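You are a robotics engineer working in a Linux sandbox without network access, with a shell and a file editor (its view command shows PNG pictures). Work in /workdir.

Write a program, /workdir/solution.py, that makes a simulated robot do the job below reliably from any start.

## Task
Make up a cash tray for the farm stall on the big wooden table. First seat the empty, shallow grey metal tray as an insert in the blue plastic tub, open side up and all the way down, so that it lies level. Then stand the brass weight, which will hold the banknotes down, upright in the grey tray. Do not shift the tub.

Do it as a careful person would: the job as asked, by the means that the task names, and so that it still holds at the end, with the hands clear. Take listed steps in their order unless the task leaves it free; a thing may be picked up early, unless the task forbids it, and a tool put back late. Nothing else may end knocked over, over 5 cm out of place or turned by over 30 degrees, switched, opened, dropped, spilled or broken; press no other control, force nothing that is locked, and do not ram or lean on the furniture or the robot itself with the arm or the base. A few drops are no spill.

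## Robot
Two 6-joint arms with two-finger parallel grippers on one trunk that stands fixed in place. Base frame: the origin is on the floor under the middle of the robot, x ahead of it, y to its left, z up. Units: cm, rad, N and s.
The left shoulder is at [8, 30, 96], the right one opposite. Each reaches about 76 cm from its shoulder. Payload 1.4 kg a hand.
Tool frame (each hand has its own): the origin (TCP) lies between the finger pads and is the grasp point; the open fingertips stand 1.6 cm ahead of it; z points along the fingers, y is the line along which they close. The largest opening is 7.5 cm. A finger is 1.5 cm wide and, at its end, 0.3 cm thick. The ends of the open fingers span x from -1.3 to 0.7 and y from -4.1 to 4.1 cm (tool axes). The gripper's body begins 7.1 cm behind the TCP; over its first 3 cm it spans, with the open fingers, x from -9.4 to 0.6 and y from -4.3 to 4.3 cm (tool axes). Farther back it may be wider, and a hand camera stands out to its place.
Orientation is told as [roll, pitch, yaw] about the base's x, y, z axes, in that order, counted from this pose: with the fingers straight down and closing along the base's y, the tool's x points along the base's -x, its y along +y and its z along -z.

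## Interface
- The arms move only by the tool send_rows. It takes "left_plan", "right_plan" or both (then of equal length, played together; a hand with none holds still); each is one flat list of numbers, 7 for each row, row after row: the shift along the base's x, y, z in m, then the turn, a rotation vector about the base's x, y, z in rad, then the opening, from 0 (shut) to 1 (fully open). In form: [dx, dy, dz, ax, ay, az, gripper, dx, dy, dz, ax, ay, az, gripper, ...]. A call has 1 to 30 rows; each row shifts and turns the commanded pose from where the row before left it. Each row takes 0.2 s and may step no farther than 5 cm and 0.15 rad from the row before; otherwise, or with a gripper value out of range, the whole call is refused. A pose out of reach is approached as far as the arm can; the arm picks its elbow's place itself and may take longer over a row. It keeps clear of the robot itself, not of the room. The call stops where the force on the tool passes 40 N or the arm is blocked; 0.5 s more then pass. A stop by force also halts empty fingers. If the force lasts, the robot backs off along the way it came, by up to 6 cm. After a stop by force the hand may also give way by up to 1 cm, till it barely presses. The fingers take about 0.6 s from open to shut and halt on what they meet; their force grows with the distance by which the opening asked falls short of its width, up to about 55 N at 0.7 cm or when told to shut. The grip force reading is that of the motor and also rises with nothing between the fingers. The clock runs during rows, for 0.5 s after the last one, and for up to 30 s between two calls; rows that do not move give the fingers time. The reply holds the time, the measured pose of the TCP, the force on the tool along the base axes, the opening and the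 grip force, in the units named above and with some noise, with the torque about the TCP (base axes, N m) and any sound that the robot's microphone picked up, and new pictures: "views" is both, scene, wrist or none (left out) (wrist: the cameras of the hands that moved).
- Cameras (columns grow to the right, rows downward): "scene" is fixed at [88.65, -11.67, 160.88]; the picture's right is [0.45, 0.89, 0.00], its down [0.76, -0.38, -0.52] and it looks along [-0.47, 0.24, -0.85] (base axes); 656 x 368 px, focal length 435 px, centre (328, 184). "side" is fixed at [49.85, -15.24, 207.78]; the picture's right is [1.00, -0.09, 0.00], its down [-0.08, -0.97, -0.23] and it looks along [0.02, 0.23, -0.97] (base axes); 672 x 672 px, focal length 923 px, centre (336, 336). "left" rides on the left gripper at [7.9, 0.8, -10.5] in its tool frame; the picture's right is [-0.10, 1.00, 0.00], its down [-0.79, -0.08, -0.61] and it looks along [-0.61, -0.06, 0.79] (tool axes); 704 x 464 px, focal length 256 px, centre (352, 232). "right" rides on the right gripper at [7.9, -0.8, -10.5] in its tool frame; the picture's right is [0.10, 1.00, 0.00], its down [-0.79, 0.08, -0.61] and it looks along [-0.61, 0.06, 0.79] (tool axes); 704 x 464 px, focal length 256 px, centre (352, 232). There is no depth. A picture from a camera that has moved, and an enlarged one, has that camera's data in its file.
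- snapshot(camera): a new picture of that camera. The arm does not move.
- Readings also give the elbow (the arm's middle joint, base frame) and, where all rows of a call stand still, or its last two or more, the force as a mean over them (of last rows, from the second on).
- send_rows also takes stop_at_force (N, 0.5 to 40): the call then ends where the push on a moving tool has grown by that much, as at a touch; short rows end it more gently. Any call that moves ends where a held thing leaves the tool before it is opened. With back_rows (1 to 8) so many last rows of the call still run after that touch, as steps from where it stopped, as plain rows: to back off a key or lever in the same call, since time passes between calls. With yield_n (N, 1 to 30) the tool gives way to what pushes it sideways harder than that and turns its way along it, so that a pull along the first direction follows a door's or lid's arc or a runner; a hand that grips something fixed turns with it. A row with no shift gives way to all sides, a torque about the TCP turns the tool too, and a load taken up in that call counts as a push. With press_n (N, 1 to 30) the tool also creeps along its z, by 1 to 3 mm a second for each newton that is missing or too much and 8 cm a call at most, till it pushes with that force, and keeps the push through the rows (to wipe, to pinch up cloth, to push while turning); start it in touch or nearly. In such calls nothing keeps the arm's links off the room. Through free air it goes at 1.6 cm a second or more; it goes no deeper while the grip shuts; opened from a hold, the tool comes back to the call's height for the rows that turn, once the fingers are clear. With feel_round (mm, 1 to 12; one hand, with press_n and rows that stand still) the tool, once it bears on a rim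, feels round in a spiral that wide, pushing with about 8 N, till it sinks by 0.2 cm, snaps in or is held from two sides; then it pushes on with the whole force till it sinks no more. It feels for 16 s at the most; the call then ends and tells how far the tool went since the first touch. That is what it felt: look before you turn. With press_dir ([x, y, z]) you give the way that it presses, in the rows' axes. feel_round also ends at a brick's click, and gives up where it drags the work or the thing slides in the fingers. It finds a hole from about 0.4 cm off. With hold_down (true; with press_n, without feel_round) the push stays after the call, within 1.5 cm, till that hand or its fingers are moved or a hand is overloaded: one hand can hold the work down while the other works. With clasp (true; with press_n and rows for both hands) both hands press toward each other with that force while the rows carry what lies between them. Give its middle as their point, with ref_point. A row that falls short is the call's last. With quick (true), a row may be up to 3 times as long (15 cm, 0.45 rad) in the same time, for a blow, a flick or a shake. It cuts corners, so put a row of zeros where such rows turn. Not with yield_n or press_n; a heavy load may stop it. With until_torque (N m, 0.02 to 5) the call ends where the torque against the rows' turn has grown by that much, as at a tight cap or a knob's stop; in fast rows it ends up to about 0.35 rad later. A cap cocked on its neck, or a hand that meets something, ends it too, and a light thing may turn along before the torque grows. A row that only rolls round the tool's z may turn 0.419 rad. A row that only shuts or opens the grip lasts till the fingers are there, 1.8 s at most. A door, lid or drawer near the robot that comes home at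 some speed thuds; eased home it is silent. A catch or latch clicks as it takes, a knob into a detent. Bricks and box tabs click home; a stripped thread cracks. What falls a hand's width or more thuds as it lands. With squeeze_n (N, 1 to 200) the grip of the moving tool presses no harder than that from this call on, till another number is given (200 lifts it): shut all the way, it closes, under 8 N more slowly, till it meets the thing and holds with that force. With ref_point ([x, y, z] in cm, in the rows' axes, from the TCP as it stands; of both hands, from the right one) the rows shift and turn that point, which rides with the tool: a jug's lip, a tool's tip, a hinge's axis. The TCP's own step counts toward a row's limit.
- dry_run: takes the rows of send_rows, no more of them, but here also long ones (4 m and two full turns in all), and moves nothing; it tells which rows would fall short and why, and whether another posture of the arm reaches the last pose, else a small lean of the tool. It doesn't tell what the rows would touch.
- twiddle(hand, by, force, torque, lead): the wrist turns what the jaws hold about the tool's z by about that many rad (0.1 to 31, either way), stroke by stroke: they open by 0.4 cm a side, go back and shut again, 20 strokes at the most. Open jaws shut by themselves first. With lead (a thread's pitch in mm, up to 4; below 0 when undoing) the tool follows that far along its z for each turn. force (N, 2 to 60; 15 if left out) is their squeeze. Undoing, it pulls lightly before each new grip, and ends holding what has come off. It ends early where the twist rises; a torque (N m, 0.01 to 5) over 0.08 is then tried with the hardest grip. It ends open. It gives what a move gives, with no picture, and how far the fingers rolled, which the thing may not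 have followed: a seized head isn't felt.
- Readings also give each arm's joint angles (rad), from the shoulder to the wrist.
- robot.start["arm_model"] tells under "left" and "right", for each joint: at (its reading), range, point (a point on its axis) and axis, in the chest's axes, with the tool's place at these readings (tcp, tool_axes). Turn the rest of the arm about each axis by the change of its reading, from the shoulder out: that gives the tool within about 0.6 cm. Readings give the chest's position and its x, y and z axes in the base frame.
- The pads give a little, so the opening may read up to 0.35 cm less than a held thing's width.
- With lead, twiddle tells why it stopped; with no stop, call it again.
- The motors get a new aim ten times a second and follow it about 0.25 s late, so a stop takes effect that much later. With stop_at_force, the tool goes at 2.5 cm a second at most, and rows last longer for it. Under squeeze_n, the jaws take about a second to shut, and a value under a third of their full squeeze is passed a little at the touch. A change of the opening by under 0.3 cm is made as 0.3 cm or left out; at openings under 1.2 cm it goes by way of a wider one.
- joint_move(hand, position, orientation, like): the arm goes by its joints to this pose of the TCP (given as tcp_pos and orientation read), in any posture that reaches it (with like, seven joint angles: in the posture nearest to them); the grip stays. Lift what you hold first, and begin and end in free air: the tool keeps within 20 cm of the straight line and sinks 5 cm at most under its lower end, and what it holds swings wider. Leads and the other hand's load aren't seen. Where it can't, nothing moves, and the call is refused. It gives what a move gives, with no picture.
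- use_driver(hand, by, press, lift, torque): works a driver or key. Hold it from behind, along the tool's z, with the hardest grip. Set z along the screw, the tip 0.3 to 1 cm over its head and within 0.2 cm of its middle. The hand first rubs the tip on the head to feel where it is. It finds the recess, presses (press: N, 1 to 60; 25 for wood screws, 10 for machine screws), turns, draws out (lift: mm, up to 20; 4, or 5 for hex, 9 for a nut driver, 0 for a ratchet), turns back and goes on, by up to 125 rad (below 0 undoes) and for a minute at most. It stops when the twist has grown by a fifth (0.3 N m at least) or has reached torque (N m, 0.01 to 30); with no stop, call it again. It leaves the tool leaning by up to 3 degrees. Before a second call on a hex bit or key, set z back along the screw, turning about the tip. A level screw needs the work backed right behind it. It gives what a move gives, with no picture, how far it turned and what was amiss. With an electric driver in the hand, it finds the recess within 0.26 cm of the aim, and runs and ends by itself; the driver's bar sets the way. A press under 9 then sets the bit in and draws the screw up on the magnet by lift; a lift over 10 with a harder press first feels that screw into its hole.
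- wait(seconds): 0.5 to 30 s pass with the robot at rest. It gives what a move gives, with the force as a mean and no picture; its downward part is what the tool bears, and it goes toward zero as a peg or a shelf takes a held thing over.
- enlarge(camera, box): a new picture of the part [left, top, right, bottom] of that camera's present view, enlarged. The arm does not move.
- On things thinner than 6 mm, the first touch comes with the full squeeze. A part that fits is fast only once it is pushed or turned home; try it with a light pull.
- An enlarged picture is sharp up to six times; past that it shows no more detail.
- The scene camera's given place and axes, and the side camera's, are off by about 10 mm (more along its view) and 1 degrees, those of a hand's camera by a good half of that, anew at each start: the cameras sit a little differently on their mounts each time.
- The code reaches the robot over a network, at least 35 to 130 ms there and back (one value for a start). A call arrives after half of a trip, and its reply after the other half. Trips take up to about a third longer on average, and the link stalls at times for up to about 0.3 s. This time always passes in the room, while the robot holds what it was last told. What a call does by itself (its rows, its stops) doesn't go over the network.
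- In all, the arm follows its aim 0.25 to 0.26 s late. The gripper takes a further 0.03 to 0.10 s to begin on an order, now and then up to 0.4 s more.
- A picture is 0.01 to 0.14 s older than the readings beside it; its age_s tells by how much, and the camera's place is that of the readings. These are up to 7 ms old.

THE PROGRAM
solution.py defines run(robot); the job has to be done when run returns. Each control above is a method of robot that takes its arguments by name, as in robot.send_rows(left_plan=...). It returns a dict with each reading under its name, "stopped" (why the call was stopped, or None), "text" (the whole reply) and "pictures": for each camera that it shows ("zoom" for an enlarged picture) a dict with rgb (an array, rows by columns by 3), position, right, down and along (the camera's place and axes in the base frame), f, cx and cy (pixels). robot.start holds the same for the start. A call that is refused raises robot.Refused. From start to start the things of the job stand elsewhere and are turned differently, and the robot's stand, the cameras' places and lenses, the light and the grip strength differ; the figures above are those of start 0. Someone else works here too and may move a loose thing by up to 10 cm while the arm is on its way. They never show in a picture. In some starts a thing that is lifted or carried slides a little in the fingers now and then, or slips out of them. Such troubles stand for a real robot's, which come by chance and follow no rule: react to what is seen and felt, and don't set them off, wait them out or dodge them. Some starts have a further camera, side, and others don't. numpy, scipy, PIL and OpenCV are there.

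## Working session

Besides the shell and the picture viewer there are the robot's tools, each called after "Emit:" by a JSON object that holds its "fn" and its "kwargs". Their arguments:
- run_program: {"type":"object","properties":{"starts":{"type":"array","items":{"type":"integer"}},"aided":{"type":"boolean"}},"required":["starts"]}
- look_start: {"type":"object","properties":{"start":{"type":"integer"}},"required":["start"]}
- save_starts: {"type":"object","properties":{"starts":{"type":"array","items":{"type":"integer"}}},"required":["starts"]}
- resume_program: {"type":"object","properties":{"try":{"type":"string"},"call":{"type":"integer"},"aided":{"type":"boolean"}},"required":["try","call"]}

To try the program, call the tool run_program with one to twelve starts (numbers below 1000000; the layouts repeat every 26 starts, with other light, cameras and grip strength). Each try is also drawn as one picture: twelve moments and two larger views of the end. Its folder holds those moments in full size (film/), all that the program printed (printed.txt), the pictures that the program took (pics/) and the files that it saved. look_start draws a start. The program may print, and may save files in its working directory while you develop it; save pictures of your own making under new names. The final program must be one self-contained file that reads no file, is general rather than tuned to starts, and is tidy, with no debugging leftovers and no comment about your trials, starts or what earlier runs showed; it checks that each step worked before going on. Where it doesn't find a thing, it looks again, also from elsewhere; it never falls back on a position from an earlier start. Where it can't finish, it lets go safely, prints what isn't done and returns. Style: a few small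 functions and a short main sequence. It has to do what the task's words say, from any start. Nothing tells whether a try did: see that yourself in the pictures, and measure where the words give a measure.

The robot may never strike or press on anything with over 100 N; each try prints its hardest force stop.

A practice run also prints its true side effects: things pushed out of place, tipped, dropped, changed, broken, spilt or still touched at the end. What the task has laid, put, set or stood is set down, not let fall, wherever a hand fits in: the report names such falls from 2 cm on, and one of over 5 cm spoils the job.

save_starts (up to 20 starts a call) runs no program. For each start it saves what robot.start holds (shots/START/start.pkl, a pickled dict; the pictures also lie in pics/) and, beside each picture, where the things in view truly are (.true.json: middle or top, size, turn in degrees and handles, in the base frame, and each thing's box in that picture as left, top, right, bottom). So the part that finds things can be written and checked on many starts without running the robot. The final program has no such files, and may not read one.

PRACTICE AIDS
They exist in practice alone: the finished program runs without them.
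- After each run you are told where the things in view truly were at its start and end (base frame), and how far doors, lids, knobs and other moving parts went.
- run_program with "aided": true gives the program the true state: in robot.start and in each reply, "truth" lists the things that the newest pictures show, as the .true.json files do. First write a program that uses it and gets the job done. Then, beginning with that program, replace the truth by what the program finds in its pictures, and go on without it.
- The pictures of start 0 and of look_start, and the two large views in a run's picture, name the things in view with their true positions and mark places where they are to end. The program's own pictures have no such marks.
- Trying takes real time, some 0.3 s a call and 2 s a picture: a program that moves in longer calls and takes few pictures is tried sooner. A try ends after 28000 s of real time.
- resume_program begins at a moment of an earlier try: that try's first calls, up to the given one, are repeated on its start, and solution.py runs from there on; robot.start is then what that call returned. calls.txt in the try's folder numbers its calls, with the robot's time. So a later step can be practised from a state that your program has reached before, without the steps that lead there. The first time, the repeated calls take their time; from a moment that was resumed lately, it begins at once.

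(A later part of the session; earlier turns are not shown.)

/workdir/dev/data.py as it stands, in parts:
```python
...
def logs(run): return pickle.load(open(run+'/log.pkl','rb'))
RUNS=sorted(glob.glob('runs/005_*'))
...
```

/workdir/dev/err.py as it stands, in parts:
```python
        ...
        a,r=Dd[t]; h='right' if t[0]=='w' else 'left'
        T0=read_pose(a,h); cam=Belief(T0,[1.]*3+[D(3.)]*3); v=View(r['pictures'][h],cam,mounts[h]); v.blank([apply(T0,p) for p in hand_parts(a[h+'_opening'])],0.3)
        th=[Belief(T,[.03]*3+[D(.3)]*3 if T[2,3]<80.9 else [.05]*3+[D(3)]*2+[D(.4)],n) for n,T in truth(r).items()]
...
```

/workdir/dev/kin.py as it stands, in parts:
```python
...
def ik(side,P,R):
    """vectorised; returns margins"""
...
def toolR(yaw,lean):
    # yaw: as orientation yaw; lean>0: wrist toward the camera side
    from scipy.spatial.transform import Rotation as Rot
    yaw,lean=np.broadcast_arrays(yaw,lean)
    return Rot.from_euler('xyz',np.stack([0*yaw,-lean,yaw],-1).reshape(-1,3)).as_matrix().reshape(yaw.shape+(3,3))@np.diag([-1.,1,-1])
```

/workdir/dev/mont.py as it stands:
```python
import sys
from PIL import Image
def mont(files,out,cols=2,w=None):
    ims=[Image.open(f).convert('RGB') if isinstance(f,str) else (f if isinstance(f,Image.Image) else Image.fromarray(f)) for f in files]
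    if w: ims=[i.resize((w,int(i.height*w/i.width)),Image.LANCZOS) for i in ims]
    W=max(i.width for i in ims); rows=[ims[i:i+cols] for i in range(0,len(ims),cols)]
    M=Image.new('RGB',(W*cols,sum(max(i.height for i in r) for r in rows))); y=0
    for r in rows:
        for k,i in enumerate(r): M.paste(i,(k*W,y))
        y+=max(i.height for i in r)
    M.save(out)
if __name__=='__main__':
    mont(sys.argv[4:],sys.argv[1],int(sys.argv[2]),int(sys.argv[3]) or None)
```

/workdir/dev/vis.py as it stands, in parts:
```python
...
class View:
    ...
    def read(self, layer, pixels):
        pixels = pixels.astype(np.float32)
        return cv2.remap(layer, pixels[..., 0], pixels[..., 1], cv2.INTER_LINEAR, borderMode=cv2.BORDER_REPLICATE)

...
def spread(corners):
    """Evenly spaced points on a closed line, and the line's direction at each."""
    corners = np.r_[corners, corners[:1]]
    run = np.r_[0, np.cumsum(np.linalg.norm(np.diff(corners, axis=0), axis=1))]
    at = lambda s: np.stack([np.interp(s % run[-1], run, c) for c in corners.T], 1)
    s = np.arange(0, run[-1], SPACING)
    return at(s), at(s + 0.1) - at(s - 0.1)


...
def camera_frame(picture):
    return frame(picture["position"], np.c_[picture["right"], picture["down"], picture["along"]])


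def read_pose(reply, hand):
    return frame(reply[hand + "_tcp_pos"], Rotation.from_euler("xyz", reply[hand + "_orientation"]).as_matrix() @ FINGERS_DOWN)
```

```bash
cd /workdir; cp solution.py dev/exp_aided.py; python3 - <<'E'
import sys; sys.path.insert(0,'dev')
from data import *
import kin
for run,t in(('runs/004_start0','wlift'),('runs/005_start10','wlift')):
    a,r=dict(logs(run))[t]; print([l for l in a['text'].split('\n') if not l.startswith(('left_','right_','chest'))],[k for k in a if not k.startswith(('left_','right_','chest'))])
E=[]
for run in RUNS:
    for t,(a,r) in logs(run):
        for h,sd in(('left',1),('right',-1)):
            T=read_pose(a,h); k=kin.ik(sd,T[:3,3],T[:3,:3]); q=a[h+'_joint angles']
            E.append([k['az']+sd*q[0],k['q2']-q[1],k['q3']-q[3],k['q4']-q[4],abs(k['side'])-abs(q[5]-np.pi/2),abs(k['roll'])-abs(q[6]),k['slack']])
E=np.array(E); print(E.mean(0).round(3),E.std(0).round(3)); print(E[E[:,-1].argsort()[:3]].round(3))
E
cat dev/kin.py > solution.py; cat >> solution.py <<'E'
from scipy.spatial.transform import Rotation as Rot
R0=np.diag([-1.,1,-1])
def run(robot):
    for h,sd in(('left',1),('right',-1)):
        P0=np.array(robot.start[h+'_tcp_pos']); Ra=Rot.from_euler('xyz',robot.start[h+'_orientation']).as_matrix()@R0
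        for az,psi,lean,z in((0,0,.6,83),(-.5,1.2,.6,89),(-.5,-1.7,.2,83),(0,0,0,92),(-.6,0,.85,92)):
            az*=sd; psi*=sd; R=toolR(az+psi,lean); lo,hi=40,75
            def P(r): return np.array([6+r*np.cos(az),30*sd+r*np.sin(az),z])
            for i in range(8):
                r=(lo+hi)/2
                rep=robot.dry_run(**{h+'_plan':[*((P(38)-P0)/100),*Rot.from_matrix(R@Ra.T).as_rotvec(),1,*((P(r)-P(38))/100),0,0,0,1]})
                if 'short' in rep['text'] and 'would fall short' in rep['text']: hi=r; txt=rep['text']
                else: lo=r
            k=ik(sd,P(lo),R); print(h,round(lo,1),{a:round(float(b),2) for a,b in k.items()},txt[20:130])
        for psi in(1.9,2.0,2.05,2.1):
            R=toolR(psi,0.); p=np.array([45,30*sd,88])
            rep=robot.dry_run(**{h+'_plan':[*((p-P0)/100),*Rot.from_matrix(R@Ra.T).as_rotvec(),1]})
            print(round(float(ik(sd,p,R)['roll']),2),rep['text'][:100])
E
```

```text
['clock: 52.5', 'right hand out of reach, approached as far as the arm can: row 1 (row 1: the arm is stretched; short by 0.8 cm and 0.0 rad)', "right joints allow a turn about the tool's z of: [2.094, -2.094]"] ['stopped', 'text', 'clock', 'right hand out of reach, approached as far as the arm can', "right joints allow a turn about the tool's z of", 'truth', 'pictures']
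['clock: 48.8', "right joints allow a turn about the tool's z of: [2.094, -2.094]", 'stopped in row 5 (right hand): the held thing left the tool; the commanded pose is now the measured one'] ['stopped', 'text', 'clock', "right joints allow a turn about the tool's z of", 'stopped in row 5 (right hand)', 'truth', 'pictures']
[ 0.000e+00 -1.000e-03  1.000e-03  0.000e+00  0.000e+00  0.000e+00
  9.507e+00] [1.000e-03 1.000e-03 2.000e-03 1.000e-03 1.000e-03 1.000e-03 3.451e+00]
[[-0.000e+00  1.000e-03  1.000e-03  1.000e-03 -1.000e-03  1.000e-03
   2.464e+00]
 [-0.000e+00  1.000e-03  1.000e-03  1.000e-03 -1.000e-03  1.000e-03
   2.464e+00]
 [-0.000e+00  1.000e-03  1.000e-03  1.000e-03 -1.000e-03  1.000e-03
   2.464e+00]]
```

Emit:
{"fn": "run_program", "kwargs": {"starts": [0], "aided": true}}

```text
start 0: the program ran to its end; ended at 13 s after 88 calls; force stops 0; side effects: none; picture: runs/006_start0/film.png
truly, at the start (base frame, cm): nut catch tray middle [58.9, 34.2, 81.0], turned 101.0 degrees; blue tray top [61.4, 13.9, 80.4], turned 54.0 degrees; 500 gram weight middle [66.1, -10.8, 83.0], turned -161.0 degrees; plastic tub middle [61.4, 13.9, 82.7], turned 54.0 degrees
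truly, at the end (base frame, cm): nut catch tray middle [58.9, 34.2, 81.0], turned 101.0 degrees; blue tray top [61.4, 13.9, 80.4], turned 54.0 degrees; 500 gram weight middle [66.1, -10.8, 83.0], turned -161.0 degrees; plastic tub middle [61.4, 13.9, 82.7], turned 54.0 degrees
left 62.8 {'az': 0.0, 'q2': 1.39, 'q3': 0.24, 'q4': 0.91, 'side': 0.0, 'roll': 0.0, 'slack': -0.09}  short: row 2 (row 2: the arm is stretched; short by 0.5 cm and 0.0 rad; no clear posture reaches the last pos
left 54.2 {'az': -0.6, 'q2': 1.25, 'q3': 0.24, 'q4': 1.48, 'side': 0.58, 'roll': -1.25, 'slack': -0.16}  short: row 2 (row 2: the arm can't take that pose from this posture; short by 0.4 cm and 0.0 rad; no clear po
left 52.6 {'az': -0.52, 'q2': 1.35, 'q3': 0.24, 'q4': 1.58, 'side': -0.2, 'roll': 1.68, 'slack': -0.31}  short: row 2 (row 2: joint 4 at its end (1 is at the shoulder); short by 0.4 cm and 0.0 rad; no clear posture
left 44.5 {'az': 0.0, 'q2': 1.01, 'q3': 0.55, 'q4': 1.58, 'side': 0.0, 'roll': 0.0, 'slack': 0.62}  short: row 2 (row 2: joint 4 at its end (1 is at the shoulder); short by 0.5 cm and 0.0 rad; no clear posture
left 66.5 {'az': -0.6, 'q2': 1.27, 'q3': 0.24, 'q4': 0.78, 'side': 0.0, 'roll': 0.0, 'slack': -0.0}  short: row 2 (row 2: the arm is stretched; short by 0.3 cm and 0.0 rad; another posture of the arm reaches th
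-1.79 every row is in reach
-1.89 every row is in reach
-1.95 every row is in reach
-2.0 every row is in reach
right 62.8 {'az': 0.0, 'q2': 1.39, 'q3': 0.24, 'q4': 0.91, 'side': 0.0, 'roll': 0.0, 'slack': -0.09} l short: row 2 (row 2: the arm is stretched; short by 0.5 cm and 0.0 rad; no clear posture reaches the last po
right 54.2 {'az': 0.6, 'q2': 1.25, 'q3': 0.24, 'q4': 1.48, 'side': -0.58, 'roll': 1.25, 'slack': -0.16} l short: row 2 (row 2: the arm can't take that pose from this posture; short by 0.4 cm and 0.0 rad; no clear p
right 52.6 {'az': 0.52, 'q2': 1.35, 'q3': 0.24, 'q4': 1.58, 'side': 0.2, 'roll': -1.68, 'slack': -0.31} l short: row 2 (row 2: joint 4 at its end (1 is at the shoulder); short by 0.4 cm and 0.0 rad; no clear postur
right 44.5 {'az': 0.0, 'q2': 1.01, 'q3': 0.55, 'q4': 1.58, 'side': 0.0, 'roll': 0.0, 'slack': 0.62} l short: row 2 (row 2: joint 4 at its end (1 is at the shoulder); short by 0.5 cm and 0.0 rad; no clear postur
right 66.7 {'az': 0.6, 'q2': 1.27, 'q3': 0.24, 'q4': 0.78, 'side': -0.0, 'roll': -0.0, 'slack': -0.13} l short: row 2 (row 2: the arm is stretched; short by 0.5 cm and 0.0 rad; no clear posture reaches the last po
-1.79 every row is in reach
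-1.89 every row is in reach
-1.95 every row is in reach
-2.0 every row is in reach
```

```bash
cd /workdir; cat > dev/core.py <<'E'
"""Seat the grey tray in the blue tub, then stand the brass weight in the tray.

The things are found by colour and placed exactly by fitting their outlines to edges in the pictures.
The same fit tells where a hand truly is, and what it holds, so each approach is corrected as it goes.
Lengths are in cm, and poses are 4 x 4 matrices in the base frame.
"""
import itertools
from collections import namedtuple

import cv2
import numpy as np
from scipy.spatial.transform import Rotation

DEG = np.pi / 180
UP = np.array([0.0, 0.0, 1.0])
TABLE = 80.0
CARRY = TABLE + 8.0  # height of a carried thing's foot

# A shape is made of convex parts, each a stack of rounded rectangles: (height, half length, half width, corner radius).
SHAPES = {
    "tub": [[(0.0, 8.3, 5.3, 1.5), (0.4, 8.9, 5.9, 2.1), (5.5, 10.0, 7.0, 2.6)]],
    "tray": [[(0.0, 7.0, 5.0, 0.5), (0.45, 7.3, 5.3, 0.8), (1.85, 7.5, 5.5, 1.2), (2.0, 7.4, 5.4, 1.1)]],
    "weight": [[(0.0, 2.15, 2.15, 2.15), (3.65, 2.15, 2.15, 2.15), (4.3, 0.8, 0.8, 0.8)],
               [(4.9, 0.8, 0.8, 0.8), (5.2, 1.2, 1.2, 1.2), (5.95, 1.05, 1.05, 1.05)]],
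}
WALL = 0.25
FLOOR = {"tub": 0.4, "tray": 0.35}
GOES_IN = {"tray": "tub", "weight": "tray"}
# Warmth is log(red / blue); these are the ranges of the things, counted from that of the table's wood.
WARMTH = {"tub": (-9.0, -0.95), "tray": (-0.95, -0.28), "weight": (0.2, 9.0)}

# Cuts through a finger, in the tool frame: (z, least x, greatest x, thickness).
FINGER = [(1.6, -0.8, 0.6, 0.18), (-0.7, -2.6, 0.6, 0.45), (-3.7, -5.0, 0.6, 1.6), (-6.6, -9.4, 0.6, 2.7)]
FULLY_OPEN = 7.5
# Finger openings for coming to a thing on the table, for one in the tub, and the range read while it is held.
Jaws = namedtuple("Jaws", "wide narrow least most")
JAWS = {"tray": Jaws(3.2, 0.9, 0.1, 0.7), "weight": Jaws(FULLY_OPEN, 5.8, 1.2, 4.8)}

# How far a pose may stray from where it is expected: x, y, z and the turns about them.
FIRM = [1e-3] * 3 + [1e-5] * 3
RESTING = [0.6, 0.6, 0.04, 0.2 * DEG, 0.2 * DEG, 3 * DEG]
LOOSE = [0.6] * 3 + [4 * DEG] * 3
FIXED_CAMERA = [1.2] * 3 + [0.9 * DEG] * 3
HAND_CAMERA = [0.6] * 3 + [0.6 * DEG] * 3
HAND_UNSEEN = [1.2] * 3 + [4 * DEG] * 3
HAND_SEEN = [0.7] * 3 + [2.5 * DEG] * 3


class Trouble(Exception):
    """A step did not work out."""


# ---------------------------------------------------------------- geometry

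def frame(position=(0, 0, 0), axes=np.eye(3)):
    pose = np.eye(4)
    pose[:3, :3], pose[:3, 3] = axes, position
    return pose


def turn(rotvec):
    return Rotation.from_rotvec(rotvec).as_matrix()


def tool_axes(yaw, lean, tilt=0.0):
    """Fingers down, leant forward in their own plane, tilted across it, and turned about the vertical."""
    return Rotation.from_euler("ZXY", [yaw, tilt, -lean]).as_matrix() * [-1, 1, -1]


def apply(pose, points):
    return points @ pose[..., :3, :3].swapaxes(-1, -2) + pose[..., None, :3, 3]


def nudged(pose, step):
    return frame(pose[:3, 3] + step[:3], turn(step[3:]) @ pose[:3, :3])


def gap(pose, origin):
    """The shift and the turn that lead from the origin to the pose."""
    return np.r_[pose[:3, 3] - origin[:3, 3], Rotation.from_matrix(pose[:3, :3] @ origin[:3, :3].T).as_rotvec()]


def raised(pose, height):
    return frame(height * UP) @ pose


def ring(z, a, b, r):
    angle = (np.arange(4)[:, None] * 90 + np.linspace(0, 90, 7)) * DEG
    x = np.array([[1], [-1], [-1], [1]]) * (a - r) + r * np.cos(angle)
    y = np.array([[1], [1], [-1], [-1]]) * (b - r) + r * np.sin(angle)
    return np.c_[x.ravel(), y.ravel(), np.full(x.size, z)]


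def box(xs, ys, zs):
    return np.array(list(itertools.product(xs, ys, zs)), float)


def ball(centre, radius):
    return centre + radius * np.r_[np.eye(3), -np.eye(3), box(*[(-0.6, 0.6)] * 3)]


def spread(corners, spacing=0.5):
    """Evenly spaced points on a closed line, and the line's direction at each."""
    corners = np.r_[corners, corners[:1]]
    run = np.r_[0, np.cumsum(np.linalg.norm(np.diff(corners, axis=0), axis=1))]
    places = np.arange(0, run[-1], spacing) + np.array([[-0.1], [0], [0.1]])
    before, points, after = np.stack([np.interp(places % run[-1], run, c) for c in corners.T], -1)
    return points, after - before


def depth_inside(name, points):
    """How far points, given in a shape's frame, lie inside the outer face of its side wall."""
    heights, *sizes = np.array(SHAPES[name][0]).T
    a, b, r = (np.interp(points[..., 2], heights, size) for size in sizes)
    dx, dy = np.abs(points[..., 0]) - a + r, np.abs(points[..., 1]) - b + r
    return r - np.hypot(np.maximum(dx, 0), np.maximum(dy, 0)) - np.minimum(np.maximum(dx, dy), 0)


def distance_to(thing, points):
    """The distance of points from a thing's walls."""
    points = apply(np.linalg.inv(thing.pose), points)
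    depth = depth_inside(thing.name, points)
    beside = np.abs(depth - WALL / 2) - WALL / 2 if thing.name in FLOOR else -depth
    return np.hypot(np.maximum(beside, 0), np.maximum(points[..., 2] - SHAPES[thing.name][-1][-1][0], 0))


def finger_parts(opening):
    return [np.vstack([box((x0, x1), side * (opening / 2 + np.array([0, thick])), [z]) for z, x0, x1, thick in cuts])
            for side in (1, -1) for cuts in zip(FINGER, FINGER[1:])]


def hand_parts(opening):
    return finger_parts(opening) + [box((-9.5, 0.9), (-4.6, 4.6), (-6.6, -9.0))]


def hand_skin(opening):
    """Points on the edges of the fingers, the gripper's body and the camera, in the tool frame."""
    rim = [(x1, t + opening / 2, z) for z, _, x1, t in FINGER] + [(x0, t + opening / 2, z) for z, x0, _, t in FINGER[::-1]]
    finger = spread(np.array(rim))[0]
    body = spread(np.array([(0.9, 4.6, -6.6), (0.9, -4.6, -6.6), (-9.5, -4.6, -6.6), (-9.5, 4.6, -6.6)]), 1.5)[0]
    return np.r_[finger, finger * [1, -1, 1], body, box(range(8), [0], [-10.8]), ball(np.array([9, 0, -11.3]), 1.7)]


# ---------------------------------------------------------------- seeing

class Belief:
    """A pose that pictures may correct. With a parent, it is expected to move along with that."""

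    def __init__(self, pose, sigma, name=None, parts=None):
        self.pose, self.sigma, self.name, self.parent = pose, sigma, name, None
        self.parts = parts or [np.vstack([ring(*cut) for cut in part]) for part in SHAPES.get(name, [])]


def camera_pose(picture):
    axes = np.c_[picture["right"], picture["down"], picture["along"]]
    return frame(picture["position"], Rotation.from_matrix(axes).as_matrix())


class View:
    """A picture, whose camera rides at `mount` on the pose `carrier`."""

    def __init__(self, picture, carrier, mount=np.eye(4)):
        self.carrier, self.mount = carrier, mount
        self.f, self.centre = picture["f"], np.array([picture["cx"], picture["cy"]]) - 0.5
        light = np.log(cv2.GaussianBlur(picture["rgb"].astype(np.float32), (0, 0), 1.0) + 10)
        self.colour = np.dstack([light[..., 0] - light[..., 2], light[..., 1]])  # warmth, brightness
        self.free = np.zeros(light.shape[:2], np.uint8)
        self.free[3:-3, 3:-3] = 1

    @property
    def camera(self):
        return self.carrier.pose @ self.mount

    def project(self, points):
        local = apply(np.linalg.inv(self.camera), points)
        return self.f * local[..., :2] / np.maximum(local[..., 2:], 0.1) + self.centre, local[..., 2]

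    def blank(self, parts, margin):
        """Leave out what these convex parts cover."""
        for part in parts:
            pixels, depth = self.project(part)
            if (depth > 1).sum() > 2:
                hull = cv2.convexHull(pixels[depth > 1].astype(np.int32))
                cv2.fillConvexPoly(self.free, hull, 0)
                cv2.polylines(self.free, [hull], True, 0, int(2 * margin * self.f / max(depth.max(), 10)) + 1)

    def top_view(self, height):
        """Warmth and brightness on GRID at this height, counted from the wood's; NaN where it is not seen."""
        pixels = self.project(GRID + height * UP)[0]
        colour = np.where(sample(self.free, pixels)[..., None] > 0, sample(self.colour, pixels), np.nan)
        middle = colour[(abs(GRID[..., 0] - 62) < 12) & (abs(GRID[..., 1]) < 45) & ~np.isnan(colour[..., 0])]
        return colour - (np.median(middle, axis=0) if len(middle) else np.nan)


CELL = 0.5
GRID = np.stack(np.meshgrid(np.arange(32, 88, CELL), np.arange(-72, 72, CELL), TABLE, indexing="ij"), -1)[:, :, 0]


def sample(layer, pixels):
    pixels = pixels.astype(np.float32)
    return cv2.remap(layer, pixels[..., 0], pixels[..., 1], cv2.INTER_LINEAR, borderMode=cv2.BORDER_REPLICATE)


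def footprint(name, yaw, margin):
    """A thing's outline from above, grown by the margin, in cells of GRID."""
    cells = np.arange(-15, 15.1, CELL)
    points = box(cells, cells, [1.85 if name == "weight" else 9]) @ turn(yaw * UP)
    return (depth_inside(name, points) > -margin).reshape(len(cells), -1).astype(np.float32)


def guesses(view, name, count=3):
    """The poses on the table where a patch of the thing's colour and size stands out most."""
    warmth = view.top_view({"tub": 4.0, "tray": 1.5, "weight": 3.0}[name])[..., 0]
    alike = ((warmth > WARMTH[name][0]) & (warmth < WARMTH[name][1])).astype(np.float32)
    yaws = [0.0] if name == "weight" else np.arange(0, 180, 7.5) * DEG
    scores = []
    for yaw in yaws:
        inner, outer = footprint(name, yaw, 0), footprint(name, yaw, 2.5) - footprint(name, yaw, 0.7)
        scores.append(cv2.filter2D(alike, -1, inner / inner.sum() - outer / outer.sum(), borderType=cv2.BORDER_CONSTANT))
    scores = np.array(scores)
    for _ in range(count):
        k, i, j = np.unravel_index(scores.argmax(), scores.shape)
        if scores[k, i, j] > 0.3:
            yield frame(GRID[i, j], turn(yaws[k] * UP)), scores[k, i, j]
        scores[:, np.linalg.norm(GRID - GRID[i, j], axis=2) < 5] = 0


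def hidden_by(thing, points, eye):
    """Which of the points a thing covers, seen from the eye."""
    points, eye = np.split(apply(np.linalg.inv(thing.pose), np.vstack([points, eye])), [-1])
    top = SHAPES[thing.name][0][-1]
    rays = (eye - points) / np.linalg.norm(eye - points, axis=1, keepdims=True)
    path = points[:, None] + np.arange(0.5, 20, 0.35)[:, None] * rays[:, None]
    near = (np.abs(path - top[0] / 2 * UP) < [top[1] + 1.6, top[2] + 1.6, top[0] / 2]).all(2)
    depth = depth_inside(thing.name, path[near])
    near[near] = (depth > -0.2) & ((depth < 0.4) | (path[near][:, 2] < 0.4))
    return near.any(1)


def outline(view, thing, others):
    """A thing's visible edge points (in its frame), their normals in the picture, and how much brightness counts."""
    eye, lines, hulls = view.camera[:3, 3], [], []
    for part in thing.parts:
        pixels, depth = view.project(apply(thing.pose, part))
        if (depth > 1).sum() < 4:
            return [], [], []
        part, pixels = part[depth > 1], pixels[depth > 1].astype(np.float32)
        order = cv2.convexHull(pixels, returnPoints=False)[:, 0]
        lines.append(spread(part[order]))
        hulls.append(pixels[order])
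    if thing.name in FLOOR:  # the near half of the rim shows against the inside
        z, *sizes = SHAPES[thing.name][0][-1]
        points, ways = spread(ring(z, *np.subtract(sizes, WALL)))
        sight = apply(np.linalg.inv(thing.pose), eye) - points
        near = (np.cross(ways, UP) * sight).sum(1) > 0.3 * np.linalg.norm(ways, axis=1) * np.linalg.norm(sight, axis=1)
        lines.append((points[near], ways[near]))
    source = np.concatenate([np.full(len(line[0]), i) for i, line in enumerate(lines)])
    points, ways = (np.vstack(column) for column in zip(*lines))
    pixels, ahead = view.project(apply(thing.pose, np.array([points, points + ways])))[0]
    normals = (ahead - pixels)[:, ::-1] * [1, -1] / (np.linalg.norm(ahead - pixels, axis=1, keepdims=True) + 1e-9)
    seen = sample(view.free, pixels[None])[0] > 0
    for i, hull in enumerate(hulls if len(hulls) > 1 else []):
        seen &= (source == i) | [cv2.pointPolygonTest(hull, tuple(p), False) < 0 for p in pixels + 2 * normals]
    for other in others:
        if other is not thing and seen.any():
            seen[seen] = ~hidden_by(other, apply(thing.pose, points[seen]), eye)
    shade = np.where((source < len(hulls)) & (thing.name in SHAPES), 0.12, 0.4)
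    return points[seen], normals[seen], shade[seen]


def nearest_edges(view, pixels, normals, shade, reach):
    """For each point, the offset and the clearness (0 to 1) of the best edge within about `reach` pixels."""
    half = int(min(2 * reach.max(), 70)) + 4
    offsets = np.arange(-half, half + 1)
    line = pixels[:, None] + offsets[:, None] * normals[:, None]
    colour = sum(sample(view.colour, line + (normals[:, ::-1] * [k, -k])[:, None]) for k in (-2, 0, 2)) / 3
    step = colour[:, 3:] - colour[:, :-3]
    step = np.hypot(step[..., 0], shade[:, None] * step[..., 1]) * sample(view.free, line)[:, 1:-2]
    before, here, after = step[:, :-2], step[:, 1:-1], step[:, 2:]
    peak = (here >= before) & (here > after)
    place = offsets[2:-3] + 0.5 + peak * 0.5 * (before - after) / np.minimum(before + after - 2 * here, -1e-6)
    clear = peak * here ** 2 / (here ** 2 + 0.1 ** 2)
    best = np.arange(len(pixels)), (clear * np.exp(-0.5 * (place / reach[:, None]) ** 2)).argmax(1)
    return place[best], clear[best]


def leverage(pose, points, directions):
    """How a small shift and turn of a pose move points that ride on it, along these directions."""
    return np.c_[directions, np.cross(points - pose[:3, 3], directions)]


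def edge_terms(view, thing, edges, reach):
    """Least-squares terms that pull an outline onto the picture's edges, and how well each point sits."""
    points, normals, shade = edges
    points = apply(thing.pose, points)
    pixels, depth = view.project(points)
    scale = view.f / np.maximum(depth, 1)
    offset, clear = nearest_edges(view, pixels, normals, shade, np.maximum(reach * scale, 1.5))
    miss = offset / scale
    trust = np.sqrt(clear / (1 + (2 * miss / reach) ** 2)) / np.hypot(0.1 + reach / 2, 1.5 / scale)
    pulls = np.c_[normals, -(normals * (pixels - view.centre)).sum(1) / view.f] @ view.camera[:3, :3].T * trust[:, None]
    slopes = {thing: leverage(thing.pose, points, pulls), view.carrier: -leverage(view.carrier.pose, points, pulls)}
    return (slopes, miss * trust), clear * np.exp(-0.5 * (miss / np.hypot(0.1, 1 / scale)) ** 2)


def prior_terms(belief, homes):
    """Least-squares terms that hold a pose near where it is expected."""
    home, trust = homes[belief], np.diag(1 / np.array(belief.sigma))
    slopes = {belief: trust}
    if belief.parent in homes:
        home = belief.parent.pose @ np.linalg.inv(homes[belief.parent]) @ home
        slopes[belief.parent] = -trust @ np.r_[leverage(belief.parent.pose, home[:3, 3], np.eye(3)), np.eye(6)[3:]]
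    return slopes, trust @ gap(home, belief.pose)


def settle(views, things, homes):
    """Move the things and the cameras till the outlines lie on edges; gives a score and each outline's support."""
    for reach in (1.5, 0.9, 0.45, 0.2):
        outlines = {(view, thing): outline(view, thing, things) for view in views for thing in things}
        for _ in range(3):
            found = {key: edge_terms(*key, edges, reach) for key, edges in outlines.items() if len(edges[0])}
            priors = [prior_terms(belief, homes) for belief in homes]
            terms = priors + [term for term, _ in found.values()]
            J = np.vstack([np.hstack([slopes.get(b, np.zeros((len(miss), 6))) for b in homes]) for slopes, miss in terms])
            steps = np.linalg.solve(J.T @ J, J.T @ np.concatenate([miss for _, miss in terms]))
            for belief, step in zip(homes, steps.reshape(-1, 6)):
                belief.pose = nudged(belief.pose, step)
    support = {key: sits for key, (_, sits) in found.items()}
    return sum((sits - 0.3).sum() for sits in support.values()) - sum(miss @ miss for _, miss in priors), support


def refine(views, things, tries):
    """Settle several times, each time with another pose shaken, and keep the best outcome."""
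    homes = {belief: belief.pose for belief in [view.carrier for view in views] + things}
    shaky = itertools.cycle([belief for belief in homes if belief.sigma is not FIRM])
    noise, best = np.random.default_rng(0), (-np.inf, {}, homes)
    for _ in range(tries):
        score, support = settle(views, things, homes)
        if score > best[0]:
            best = score, support, {belief: belief.pose for belief in homes}
        shaken = next(shaky)
        move = nudged(homes[shaken], noise.normal(size=6) * shaken.sigma) @ np.linalg.inv(best[2][shaken])
        for belief, pose in best[2].items():
            belief.pose = move @ pose if shaken in (belief, belief.parent) else pose
    for belief, pose in best[2].items():
        belief.pose = pose
    return best[1]


def sureness(support, thing, views):
    """The share of a thing's outline that lies on edges, in the view that shows it best."""
    return max([support[v, thing].sum() / (len(support[v, thing]) + 4) for v in views if (v, thing) in support] + [0])


# ---------------------------------------------------------------- arms

class Arm:
    """One arm. It tracks its commanded pose (aim), its read pose, and how the true pose differs from that."""

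    def __init__(self, robot, name):
        self.robot, self.name = robot, name
        self.base = np.add(robot.start["chest position"], robot.start["arm_model"][name]["point"][0]) * [1, 1, 0]
        self.base[2] = robot.start["chest position"][2]
        self.side = np.sign(self.base[1])
        self.note(robot.start)
        self.aim, self.opening, self.held = self.read, FULLY_OPEN, None
        self.shift, self.twist, self.sigma = np.eye(4), np.eye(4), HAND_UNSEEN
        self.mount = self.given_mount = np.linalg.inv(self.read) @ camera_pose(robot.start["pictures"][name])

    def note(self, reply):
        axes = Rotation.from_euler("xyz", reply[self.name + "_orientation"]).as_matrix() @ tool_axes(0, 0)
        self.read = frame(reply[self.name + "_tcp_pos"], axes)
        self.width, self.elbow = reply[self.name + "_opening"], np.array(reply[self.name + "_elbow"])

    @property
    def pose(self):
        return self.shift @ self.read @ self.twist

    def as_read(self, pose):
        return np.linalg.inv(self.shift) @ pose @ self.twist.T

    def learn(self, true_pose):
        self.shift = frame(true_pose[:3, 3] - self.read[:3, 3])
        self.twist, self.sigma = frame(axes=self.read[:3, :3].T @ true_pose[:3, :3]), HAND_SEEN

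    def parts(self):
        """Convex parts that cover the hand and the forearm, in the base frame."""
        wrist = [ball(np.array([-4.4, 0, z]), radius) for z, radius in ((-10, 3.5), (-17, 6), (-24, 6))]
        camera = np.r_[ball(np.array([9, 0, -11.3]), 2), ball(np.array([-1, 0, -11.3]), 1)]
        parts = [apply(self.pose, part) for part in hand_parts(self.width) + [np.vstack(wrist), camera]]
        return parts + [np.r_[apply(self.pose, wrist[-1]), ball(self.elbow, 5)]]

    def margin(self, poses):
        """By about how many cm read poses lie inside the arm's reach and the range of its wrist."""
        upper, fore, x, z = 26.4, 25.2, poses[..., :3, 0], poses[..., :3, 2]
        wrist = poses[..., :3, 3] - 4.4 * x - 16.65 * z - self.base
        out = wrist * [1, 1, 0] / np.linalg.norm(wrist[..., :2], axis=-1, keepdims=True)
        pitch = np.arctan2((z * out).sum(-1), -z[..., 2])
        r, h = (wrist * out).sum(-1) - 2 - 7.4 * np.sin(pitch), wrist[..., 2] + 7.4 * np.cos(pitch)
        span = np.hypot(r, h)
        slope = np.arctan2(r, h) + np.arccos(np.clip((fore ** 2 + span ** 2 - upper ** 2) / (2 * fore * span), -1, 1))
        roll = np.arccos(np.clip(-(x * (out * np.cos(pitch)[..., None] + UP * np.sin(pitch)[..., None])).sum(-1), -1, 1))
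        return np.minimum.reduce([upper + fore - span, 20 * (slope + pitch - 1.365), 20 * (2.06 - roll)])

    def polar(self, pose):
        """A pose as bearing, radius and height from the arm's base, yaw from that bearing, lean and tilt."""
        x, y, z = pose[:3, 3] - self.base
        bearing = np.arctan2(y, x)
        yaw, tilt, pitch = Rotation.from_matrix(turn(-bearing * UP) @ pose[:3, :3] * [-1, 1, -1]).as_euler("ZXY")
        return np.array([bearing, np.hypot(x, y), z, yaw, -pitch, tilt])

    def from_polar(self, bearing, radius, z, yaw, lean, tilt):
        """The inverse of polar, drawn in toward the base as far as reach demands."""
        for r in np.arange(radius, radius - 12, -0.25):
            pose = frame(self.base + [r * np.cos(bearing), r * np.sin(bearing), z], tool_axes(bearing + yaw, lean, tilt))
            if self.margin(pose) > 0.2:
                return pose
        raise Trouble(f"the {self.name} arm cannot reach the pose")

    def send(self, aims):
        for first in range(0, len(aims), 30):
            rows = []
            for aim in aims[first:first + 30]:
                step, self.aim = gap(aim, self.aim), aim
                rows += [*step[:3] / 100, *step[3:], self.opening / FULLY_OPEN]
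            reply = self.robot.send_rows(**{self.name + "_plan": [float(value) for value in rows]})
            self.note(reply)
            if reply["stopped"]:
                self.aim = self.read
            if self.held and (self.width < JAWS[self.held.name].least or "left the tool" in (reply["stopped"] or "")):
                name, self.held = self.held.name, None
                raise Trouble(f"the {name} slipped out of the fingers")
            if reply["stopped"]:
                raise Trouble(reply["stopped"])

    def glide(self, aim, pace):
        """Lead the aim round the arm's base to a new one, by at most `pace` cm a row."""
        start, end = self.polar(self.aim), self.polar(aim)
        for count in range(1, 200):
            aims = [self.from_polar(*values) for values in np.linspace(start, end, count + 1)[1:]]
            steps = np.array([gap(b, a) for a, b in zip([self.aim] + aims, aims)]).reshape(-1, 2, 3)
            if (np.linalg.norm(steps, axis=2) <= [pace, 0.035 * pace]).all():
                return self.send(aims)
        raise Trouble(f"the {self.name} arm has no smooth way to the pose")

    def move(self, pose, pace=1.0, rounds=3):
        """Bring the true tool pose here. The aim keeps its lead over the reading, which makes up for sag."""
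        goal = self.as_read(pose)
        for _ in range(rounds):
            if (np.linalg.norm(gap(goal, self.read).reshape(2, 3), axis=1) < [0.15, 0.6 * DEG]).all():
                break
            swing = turn((self.polar(goal)[0] - self.polar(self.read)[0]) * UP)
            lead = gap(self.aim, self.read).reshape(2, 3) @ swing.T
            self.glide(nudged(goal, np.clip(lead, [[-6], [-0.2]], [[6], [0.2]]).ravel()), pace)

    def grip(self, opening):
        self.opening = opening
        self.send([self.aim] * 2)

    def travel(self, pose):
        """Move the empty hand to a pose by way of a height that clears the things."""
        for stop in (self.pose, pose):
            if stop[2, 3] < TABLE + 11:
                self.move(raised(stop, TABLE + 11 - stop[2, 3]), 3.5 if stop is pose else 1.5, rounds=1)
        self.move(pose, 3.5, rounds=2)

    def park(self):
        self.travel(frame([22, 43 * self.side, 101], tool_axes(0, 0)))


# ---------------------------------------------------------------- the table and what is on it

class World:
    """The cameras, the arms, and what is known of the things."""

    def __init__(self, robot):
        self.robot, self.things = robot, {}
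        self.arms = [Arm(robot, "left"), Arm(robot, "right")]
        self.cameras = {name: Belief(camera_pose(picture), FIRM) for name, picture in robot.start["pictures"].items()
                        if name in ("scene", "side")}

    def fixed_views(self, around=None):
        """New views of the fixed cameras: whole, or enlarged around a point."""
        views = []
        for name, camera in self.cameras.items():
            if around is None:
                view = View(self.robot.snapshot(camera=name)["pictures"][name], camera)
            else:
                whole = View(self.robot.start["pictures"][name], camera)
                pixels = whole.project(ball(around, 15))[0]
                corners = np.clip([pixels.min(0), pixels.max(0)], 0, whole.free.shape[::-1]).astype(int)
                if (corners[1] - corners[0]).min() < 40:
                    continue
                view = View(self.robot.enlarge(camera=name, box=corners.ravel().tolist())["pictures"]["zoom"], camera)
            view.blank([part for arm in self.arms for part in arm.parts()], 0.8)
            views.append(view)
        return views

    def hand_picture(self, arm):
        picture = self.robot.snapshot(camera=arm.name)["pictures"][arm.name]
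        arm.read = camera_pose(picture) @ np.linalg.inv(arm.given_mount)
        return picture

    def hand_view(self, arm):
        view = View(self.hand_picture(arm), Belief(arm.pose, arm.sigma), arm.mount)
        view.blank([apply(arm.pose, part) for part in hand_parts(arm.width)], 0.3)
        return view

    def survey(self, arm, y):
        """Hold the open hand over the table; place its camera by the fingers, and the hand by the known things."""
        arm.opening = FULLY_OPEN
        arm.travel(frame([47, y, TABLE + 16], tool_axes(np.arctan2(y - arm.base[1], 41), 15 * DEG)))
        view = View(self.hand_picture(arm), Belief(arm.given_mount, HAND_CAMERA))
        view.free[300:] = 0
        fingers = Belief(np.eye(4), FIRM, parts=finger_parts(arm.width))
        if sureness(refine([view], [fingers], 20), fingers, [view]) > 0.65:
            arm.mount = view.carrier.pose
        view, things = self.hand_view(arm), [Belief(thing.pose, FIRM, name) for name, thing in self.things.items()]
        support = refine([view], things, 25)
        if any(sureness(support, thing, [view]) > 0.55 for thing in things if thing.name != "weight"):
            arm.learn(view.carrier.pose)
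        return view

    def acquaint(self, arm):
        """Survey with an arm that has not done so yet."""
        for y in (24, 12, 34):
            if arm.mount is arm.given_mount or arm.sigma is HAND_UNSEEN:
                self.survey(arm, y * arm.side)

    def detect(self, name, views):
        """Search the views for a thing that stands on the table."""
        found = []
        for view in views:
            still = Belief(view.carrier.pose, FIRM)
            view.carrier, carrier = still, view.carrier
            for pose, likeness in guesses(view, name):
                thing = Belief(pose, [1, 1, 0.7, DEG, DEG, 5 * DEG], name)
                sure = sureness(refine([view], [thing], 4), thing, [view])
                if sure > 0.42:
                    found.append((sure + likeness, thing.pose))
            view.carrier = carrier
        if found:
            pose = max(found, key=lambda item: item[0])[1]
            level = frame([*pose[:2, 3], TABLE], turn(np.arctan2(pose[1, 0], pose[0, 0]) * UP))
            self.things[name] = Belief(level, RESTING, name)
        return bool(found)

    def find(self, name):
        """Look for a thing with the fixed cameras, then with the hands' cameras from several places."""
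        self.things.pop(name, None)
        if self.detect(name, self.fixed_views()):
            return
        for y, arm in itertools.product((24, 6, 42), self.arms):
            views = [self.survey(arm, y * arm.side)]
            arm.park()
            if self.detect(name, views + self.fixed_views()):
                return
        raise Trouble(f"the {name} is not to be seen")

    def calibrate(self):
        """Make the fixed cameras agree with each other and with things that stand on a level table."""
        things = list(self.things.values())
        views = [view for thing in things for view in self.fixed_views(thing.pose[:3, 3] + 2 * UP)]
        for camera in self.cameras.values():
            camera.sigma = FIXED_CAMERA
        for thing in things:
            thing.sigma = [2.5, 2.5] + RESTING[2:]
        refine(views, things, 16)
        for belief in things + list(self.cameras.values()):
            belief.sigma = RESTING if belief.name else FIRM

    def look(self, arm, name):
        """Correct a thing, its neighbours and the hand from new pictures; tells whether the thing was there."""
        thing = self.things[name]
        if arm.held:
            thing.pose = arm.pose @ thing.grasp
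        views = self.fixed_views(thing.pose[:3, 3] + UP) + [self.hand_view(arm)]
        things = [t for t in self.things.values() if t is thing or t.name == "tub"
                  or np.linalg.norm(gap(t.pose, thing.pose)[:2]) < 25]
        before = {t: t.pose for t in things}
        thing.parent = views[-1].carrier if arm.held else None
        support = refine(views, things, 8)
        if sureness(support, thing, views[-1:]) < 0.55:
            support = refine(views, things, 16)
        seen = sureness(support, thing, views[-1:]) > 0.4
        for t in things:
            if not seen or sureness(support, t, views) < 0.4:
                t.pose = before[t]
        if seen:
            arm.learn(views[-1].carrier.pose)
            thing.grasp = np.linalg.inv(arm.pose) @ thing.pose
        return seen

    def free_spots(self, name):
        """Poses on bare table, clear of its edge and of the other things, where a thing can be put down."""
        bare = np.zeros(GRID.shape[:2], np.float32)
        for view in self.fixed_views():
            warmth, brightness = np.moveaxis(view.top_view(0), -1, 0)
            bare = np.maximum(bare, cv2.medianBlur(np.float32((abs(warmth) < 0.25) & (brightness > -0.5)), 5))
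        for thing in self.things.values():
            depth = depth_inside(thing.name, apply(np.linalg.inv(thing.pose), GRID + (5 if thing.name in FLOOR else 1) * UP))
            bare[depth > -1] = thing.name == name and thing.pose[2, 3] < TABLE + 0.2
        spots = []
        for yaw in [0.0] if name == "weight" else np.arange(0, 180, 20) * DEG:
            blocked = cv2.filter2D(1 - bare, -1, footprint(name, yaw, 1.5))
            near = (blocked < 0.5) & (abs(GRID[..., 1]) < 40) & (GRID[..., 0] < 66)
            spots += [frame(point, turn(yaw * UP)) for point in GRID[::4, ::6][near[::4, ::6]]]
        return spots

    def in_place(self, name):
        """Whether a thing stands level on the floor of the one that it goes in."""
        holder = self.things[GOES_IN[name]]
        pose = np.linalg.inv(holder.pose) @ self.things[name].pose
        inside = depth_inside(holder.name, apply(pose, ring(*SHAPES[name][0][1]))).min() > -0.3
        return inside and abs(pose[2, 3] - FLOOR[holder.name]) < 0.45 and pose[2, 2] > np.cos(4 * DEG)


# ---------------------------------------------------------------- planning

Grasps = namedtuple("Grasps", "tool ways cost")
Plan = namedtuple("Plan", "arm take rest final")


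def tray_grasps():
    """Pinches of a wall. The ways to use one: from either end of the tray, and tipped up about that wall."""
    tool, ways, cost = [], [], []
    for (facing, half), side, lean, along in itertools.product(((0, 7.35), (90 * DEG, 5.35)), (1, -1),
                                                               np.arange(0, 46, 5) * DEG, (0, 2.5)):
        out, yaw = turn(facing * UP)[:, 0], facing - side * 90 * DEG
        height = FLOOR["tray"] + 0.15 + 1.6 * np.cos(lean) + 0.6 * np.sin(lean)
        tool.append(frame(half * out + along * tool_axes(yaw, 0)[:, 0] + height * UP, tool_axes(yaw, lean)))
        uses = list(itertools.product((0, np.pi), (0, 5, 10)))
        ways.append([frame(axes=turn(end * UP)) @ frame(half * out, turn(np.cross(UP, out) * tip * DEG)) @ frame(-half * out)
                     for end, tip in uses])
        cost.append([(tip / 5) ** 2 + 0.8 * lean ** 2 + 0.3 * along for _, tip in uses])
    return Grasps(*map(np.array, (tool, ways, cost)))


def weight_grasps():
    """Grips round the weight's body. The ways to use one: from any side."""
    grips = list(itertools.product((2.4, 3.0), np.arange(15, 56, 5) * DEG))
    ways = [frame(axes=turn(yaw * UP)) for yaw in np.arange(0, 360, 12) * DEG]
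    return Grasps(np.array([frame(height * UP, tool_axes(0, lean)) for height, lean in grips]),
                  np.array([ways] * len(grips)),
                  np.array([[0.8 * (lean - 20 * DEG) ** 2 + height - 2.4] * len(ways) for height, lean in grips]))


GRASPS = {"tray": tray_grasps(), "weight": weight_grasps()}


def opening_at(world, name, pose):
    """The fingers open less inside the tub."""
    tub = world.things["tub"].pose
    inside = depth_inside("tub", apply(np.linalg.inv(tub), pose[:3, 3] + 5 * UP))[0] > 0
    return JAWS[name].narrow if inside else JAWS[name].wide


def effort(world, arm, name, pose):
    """For each grasp, the least cost of taking or leaving a thing at this pose, and the way to do so."""
    grasps = GRASPS[name]
    tools = pose @ grasps.ways @ grasps.tool[:, None]
    margin = np.minimum(*(arm.margin(arm.as_read(raised(tools, height))) for height in (0, CARRY - pose[2, 3])))
    cost = np.where(margin > 0.4, grasps.cost + 0.3 * np.maximum(4 - margin, 0) ** 2 - 0.03 * np.minimum(margin, 10), np.inf)
    points = apply(tools[margin > 0.4], hand_skin(opening_at(world, name, pose)))
    room = [distance_to(thing, points).min(1) for thing in world.things.values() if thing.name != name]
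    room = np.min(room + [points[:, -14:, 2].min(1) - TABLE - 0.5], axis=0)
    cost[margin > 0.4] += np.where(room > 0.15, 0.25 / np.maximum(room, 0.15) ** 2, np.inf)
    return cost.min(1), cost.argmin(1)


def goals(world, name):
    """Where in its holder a thing may end, with a cost for lying off the middle."""
    holder = world.things[GOES_IN[name]]
    if name == "tray":
        places = [(x, 0, 0) for x in (-0.7, 0.7)]
    else:
        places = [(x, y, 0.05 * x * x + 0.2 * y * y) for x in (-3, -1.5, 0, 1.5, 3) for y in (-1.2, 0, 1.2)]
    return [(holder.pose @ frame([x, y, FLOOR[holder.name]]), cost) for x, y, cost in places]


def plan_move(world, name):
    """The best next move for a thing: straight to its goal, or to a spot where it can be grasped anew."""
    pose, ends = world.things[name].pose, goals(world, name)
    take = {arm: effort(world, arm, name, pose) for arm in world.arms}
    leave = {arm: [effort(world, arm, name, end) for end, _ in ends] for arm in world.arms}
    finish = {arm: np.min([cost + extra for (cost, _), (_, extra) in zip(leave[arm], ends)], axis=0) for arm in world.arms}

    def option(arm, target, leaving, extra, final):
        costs = take[arm][0] + leaving[0] + extra
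        grasp, ways = costs.argmin(), GRASPS[name].ways
        tool = ways[grasp, take[arm][1][grasp]] @ GRASPS[name].tool[grasp]
        rest = target @ ways[grasp, leaving[1][grasp]] @ np.linalg.inv(ways[grasp, take[arm][1][grasp] // 1 * 0])
        return costs[grasp], Plan(arm, tool, rest @ GRASPS[name].tool[grasp], final)

    options = [option(arm, end, leaving, extra, True) for arm in world.arms for (end, extra), leaving in zip(ends, leave[arm])]
    if min(cost for cost, _ in options) > min(costs.min() for costs in finish.values()) + 4:
        for spot in world.free_spots(name):
            there = {arm: effort(world, arm, name, spot) for arm in world.arms}
            onward = min((there[arm][0] + finish[arm]).min() for arm in world.arms)
            options += [option(arm, spot, there[arm], onward + 2.5, False) for arm in world.arms]
    cost, plan = min(options, key=lambda item: item[0])
    if cost == np.inf:
        raise Trouble(f"no grasp brings the {name} to its place")
    return cost, plan
E
cat > dev/data.py <<'E'
import sys,pickle,glob,json,time; sys.path.insert(0,'dev')
import core
from core import *
from mont import mont
NAMES={'tray':('nut catch tray',1.0,90),'weight':('500 gram weight',2.95,0),'tub':('blue tray',0.4,0)}
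def truth(lst):
    T={t['name']:t for t in lst}; out={}
    for n,(k,h,dy) in NAMES.items():
        if k in T:
            t=T[k]; c=np.array(t.get('centre',t.get('top')))
            out[n]=frame(c-h*UP,turn(UP*DEG*(t['yaw']+dy)))
    return out
class Fake:
    def __init__(s,n):
        s.start=pickle.load(open(f'shots/{n}/start.pkl','rb'))
        s.truth=truth(sum([json.load(open(f))['things'] for f in glob.glob(f'shots/{n}/pics/*.true.json')],[]))
    def snapshot(s,camera): return {'pictures':{camera:s.start['pictures'][camera]}}
    def enlarge(s,camera,box):
        p=dict(s.start['pictures'][camera]); l,t,r,b=box; k=2
        p['rgb']=cv2.resize(p['rgb'][t:b,l:r],None,fx=k,fy=k,interpolation=cv2.INTER_CUBIC); p['f']*=k; p['cx']=(p['cx']-l)*k; p['cy']=(p['cy']-t)*k
        return {'pictures':{'zoom':p}}
SHOTS=sorted(int(x.split('/')[1]) for x in glob.glob('shots/*'))
def yawerr(A,B): return (np.degrees(np.arctan2(A[1,0],A[0,0])-np.arctan2(B[1,0],B[0,0]))+90)%180-90
E
cat > dev/tdet.py <<'E'
from data import *
st={n:[] for n in SHAPES}; fl={n:[] for n in SHAPES}
for s in SHOTS:
    r=Fake(s); w=World(r); views=w.fixed_views()
    for cam,v in zip(w.cameras,views):
        for n in SHAPES:
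            ok=False
            for pose,lk in guesses(v,n):
                t=Belief(pose,[1,1,0.7,DEG,DEG,5*DEG],n); su=sureness(refine([v],[t],4),t,[v])
                e=np.linalg.norm(gap(t.pose,r.truth[n])[:2])
                if e<5 and (n=='weight' or abs(yawerr(t.pose,r.truth[n]))<6): ok=True; st[n].append((lk,su,e)); 
                else: fl[n].append((round(float(lk),2),round(float(su),2),s,cam,t.pose[:2,3].round().tolist()))
            if not ok: print('miss',s,cam,n)
for n in SHAPES:
    print(n,np.percentile(st[n],[0,5,50,100],axis=0).round(2).T.tolist()); print('  false',sorted(fl[n],key=lambda x:-x[0]-x[1])[:5])
E
time python3 dev/tdet.py
```

```text
miss 0 side tub
miss 3 side weight
miss 4 scene tub
miss 5 side tub
miss 6 side tub
miss 7 scene weight
miss 7 side tub
miss 7 side weight
miss 8 side tub
miss 9 side tub
miss 9 side weight
miss 10 scene tub
miss 10 side tub
miss 11 side tub
miss 11 side weight
miss 12 scene tub
miss 12 side tub
miss 27 side tub
miss 29 side tub
miss 31 scene tub
miss 31 side tub
miss 33 scene tub
miss 33 side tub
miss 34 side tub
miss 35 scene weight
miss 35 side tub
miss 35 side weight
miss 54 side tub
miss 56 scene tub
miss 63 side tub
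miss 64 scene weight
miss 64 side tub
tub [[0.3, 0.31, 0.54, 0.99], [0.29, 0.36, 0.79, 0.94], [0.1, 0.31, 1.15, 4.4]]
  false [(0.71, 0.26, 33, 'scene', [60.0, 1.0]), (0.47, 0.42, 8, 'scene', [61.0, 7.0]), (0.54, 0.33, 1, 'scene', [59.0, 9.0]), (0.54, 0.33, 1, 'scene', [55.0, 13.0]), (0.57, 0.28, 63, 'scene', [60.0, -9.0])]
tray [[0.49, 0.81, 0.99, 1.0], [0.35, 0.6, 0.78, 0.9], [0.16, 0.33, 1.02, 4.81]]
  false [(0.81, 0.63, 3, 'side', [57.0, 5.0]), (0.84, 0.6, 29, 'side', [58.0, 4.0]), (0.84, 0.59, 7, 'side', [58.0, 0.0]), (0.86, 0.57, 38, 'side', [56.0, -10.0]), (0.89, 0.51, 1, 'side', [56.0, 10.0])]
weight [[0.32, 0.46, 0.8, 0.97], [0.25, 0.37, 0.65, 0.8], [0.16, 0.31, 1.18, 4.97]]
  false [(0.97, 0.38, 35, 'side', [83.0, 69.0]), (0.89, 0.45, 10, 'side', [81.0, 58.0]), (0.96, 0.37, 9, 'side', [81.0, 68.0]), (0.84, 0.47, 64, 'side', [75.0, 52.0]), (0.81, 0.49, 9, 'scene', [77.0, 69.0])]
real	0m30.678s
user	0m30.487s
sys	0m0.111s
```

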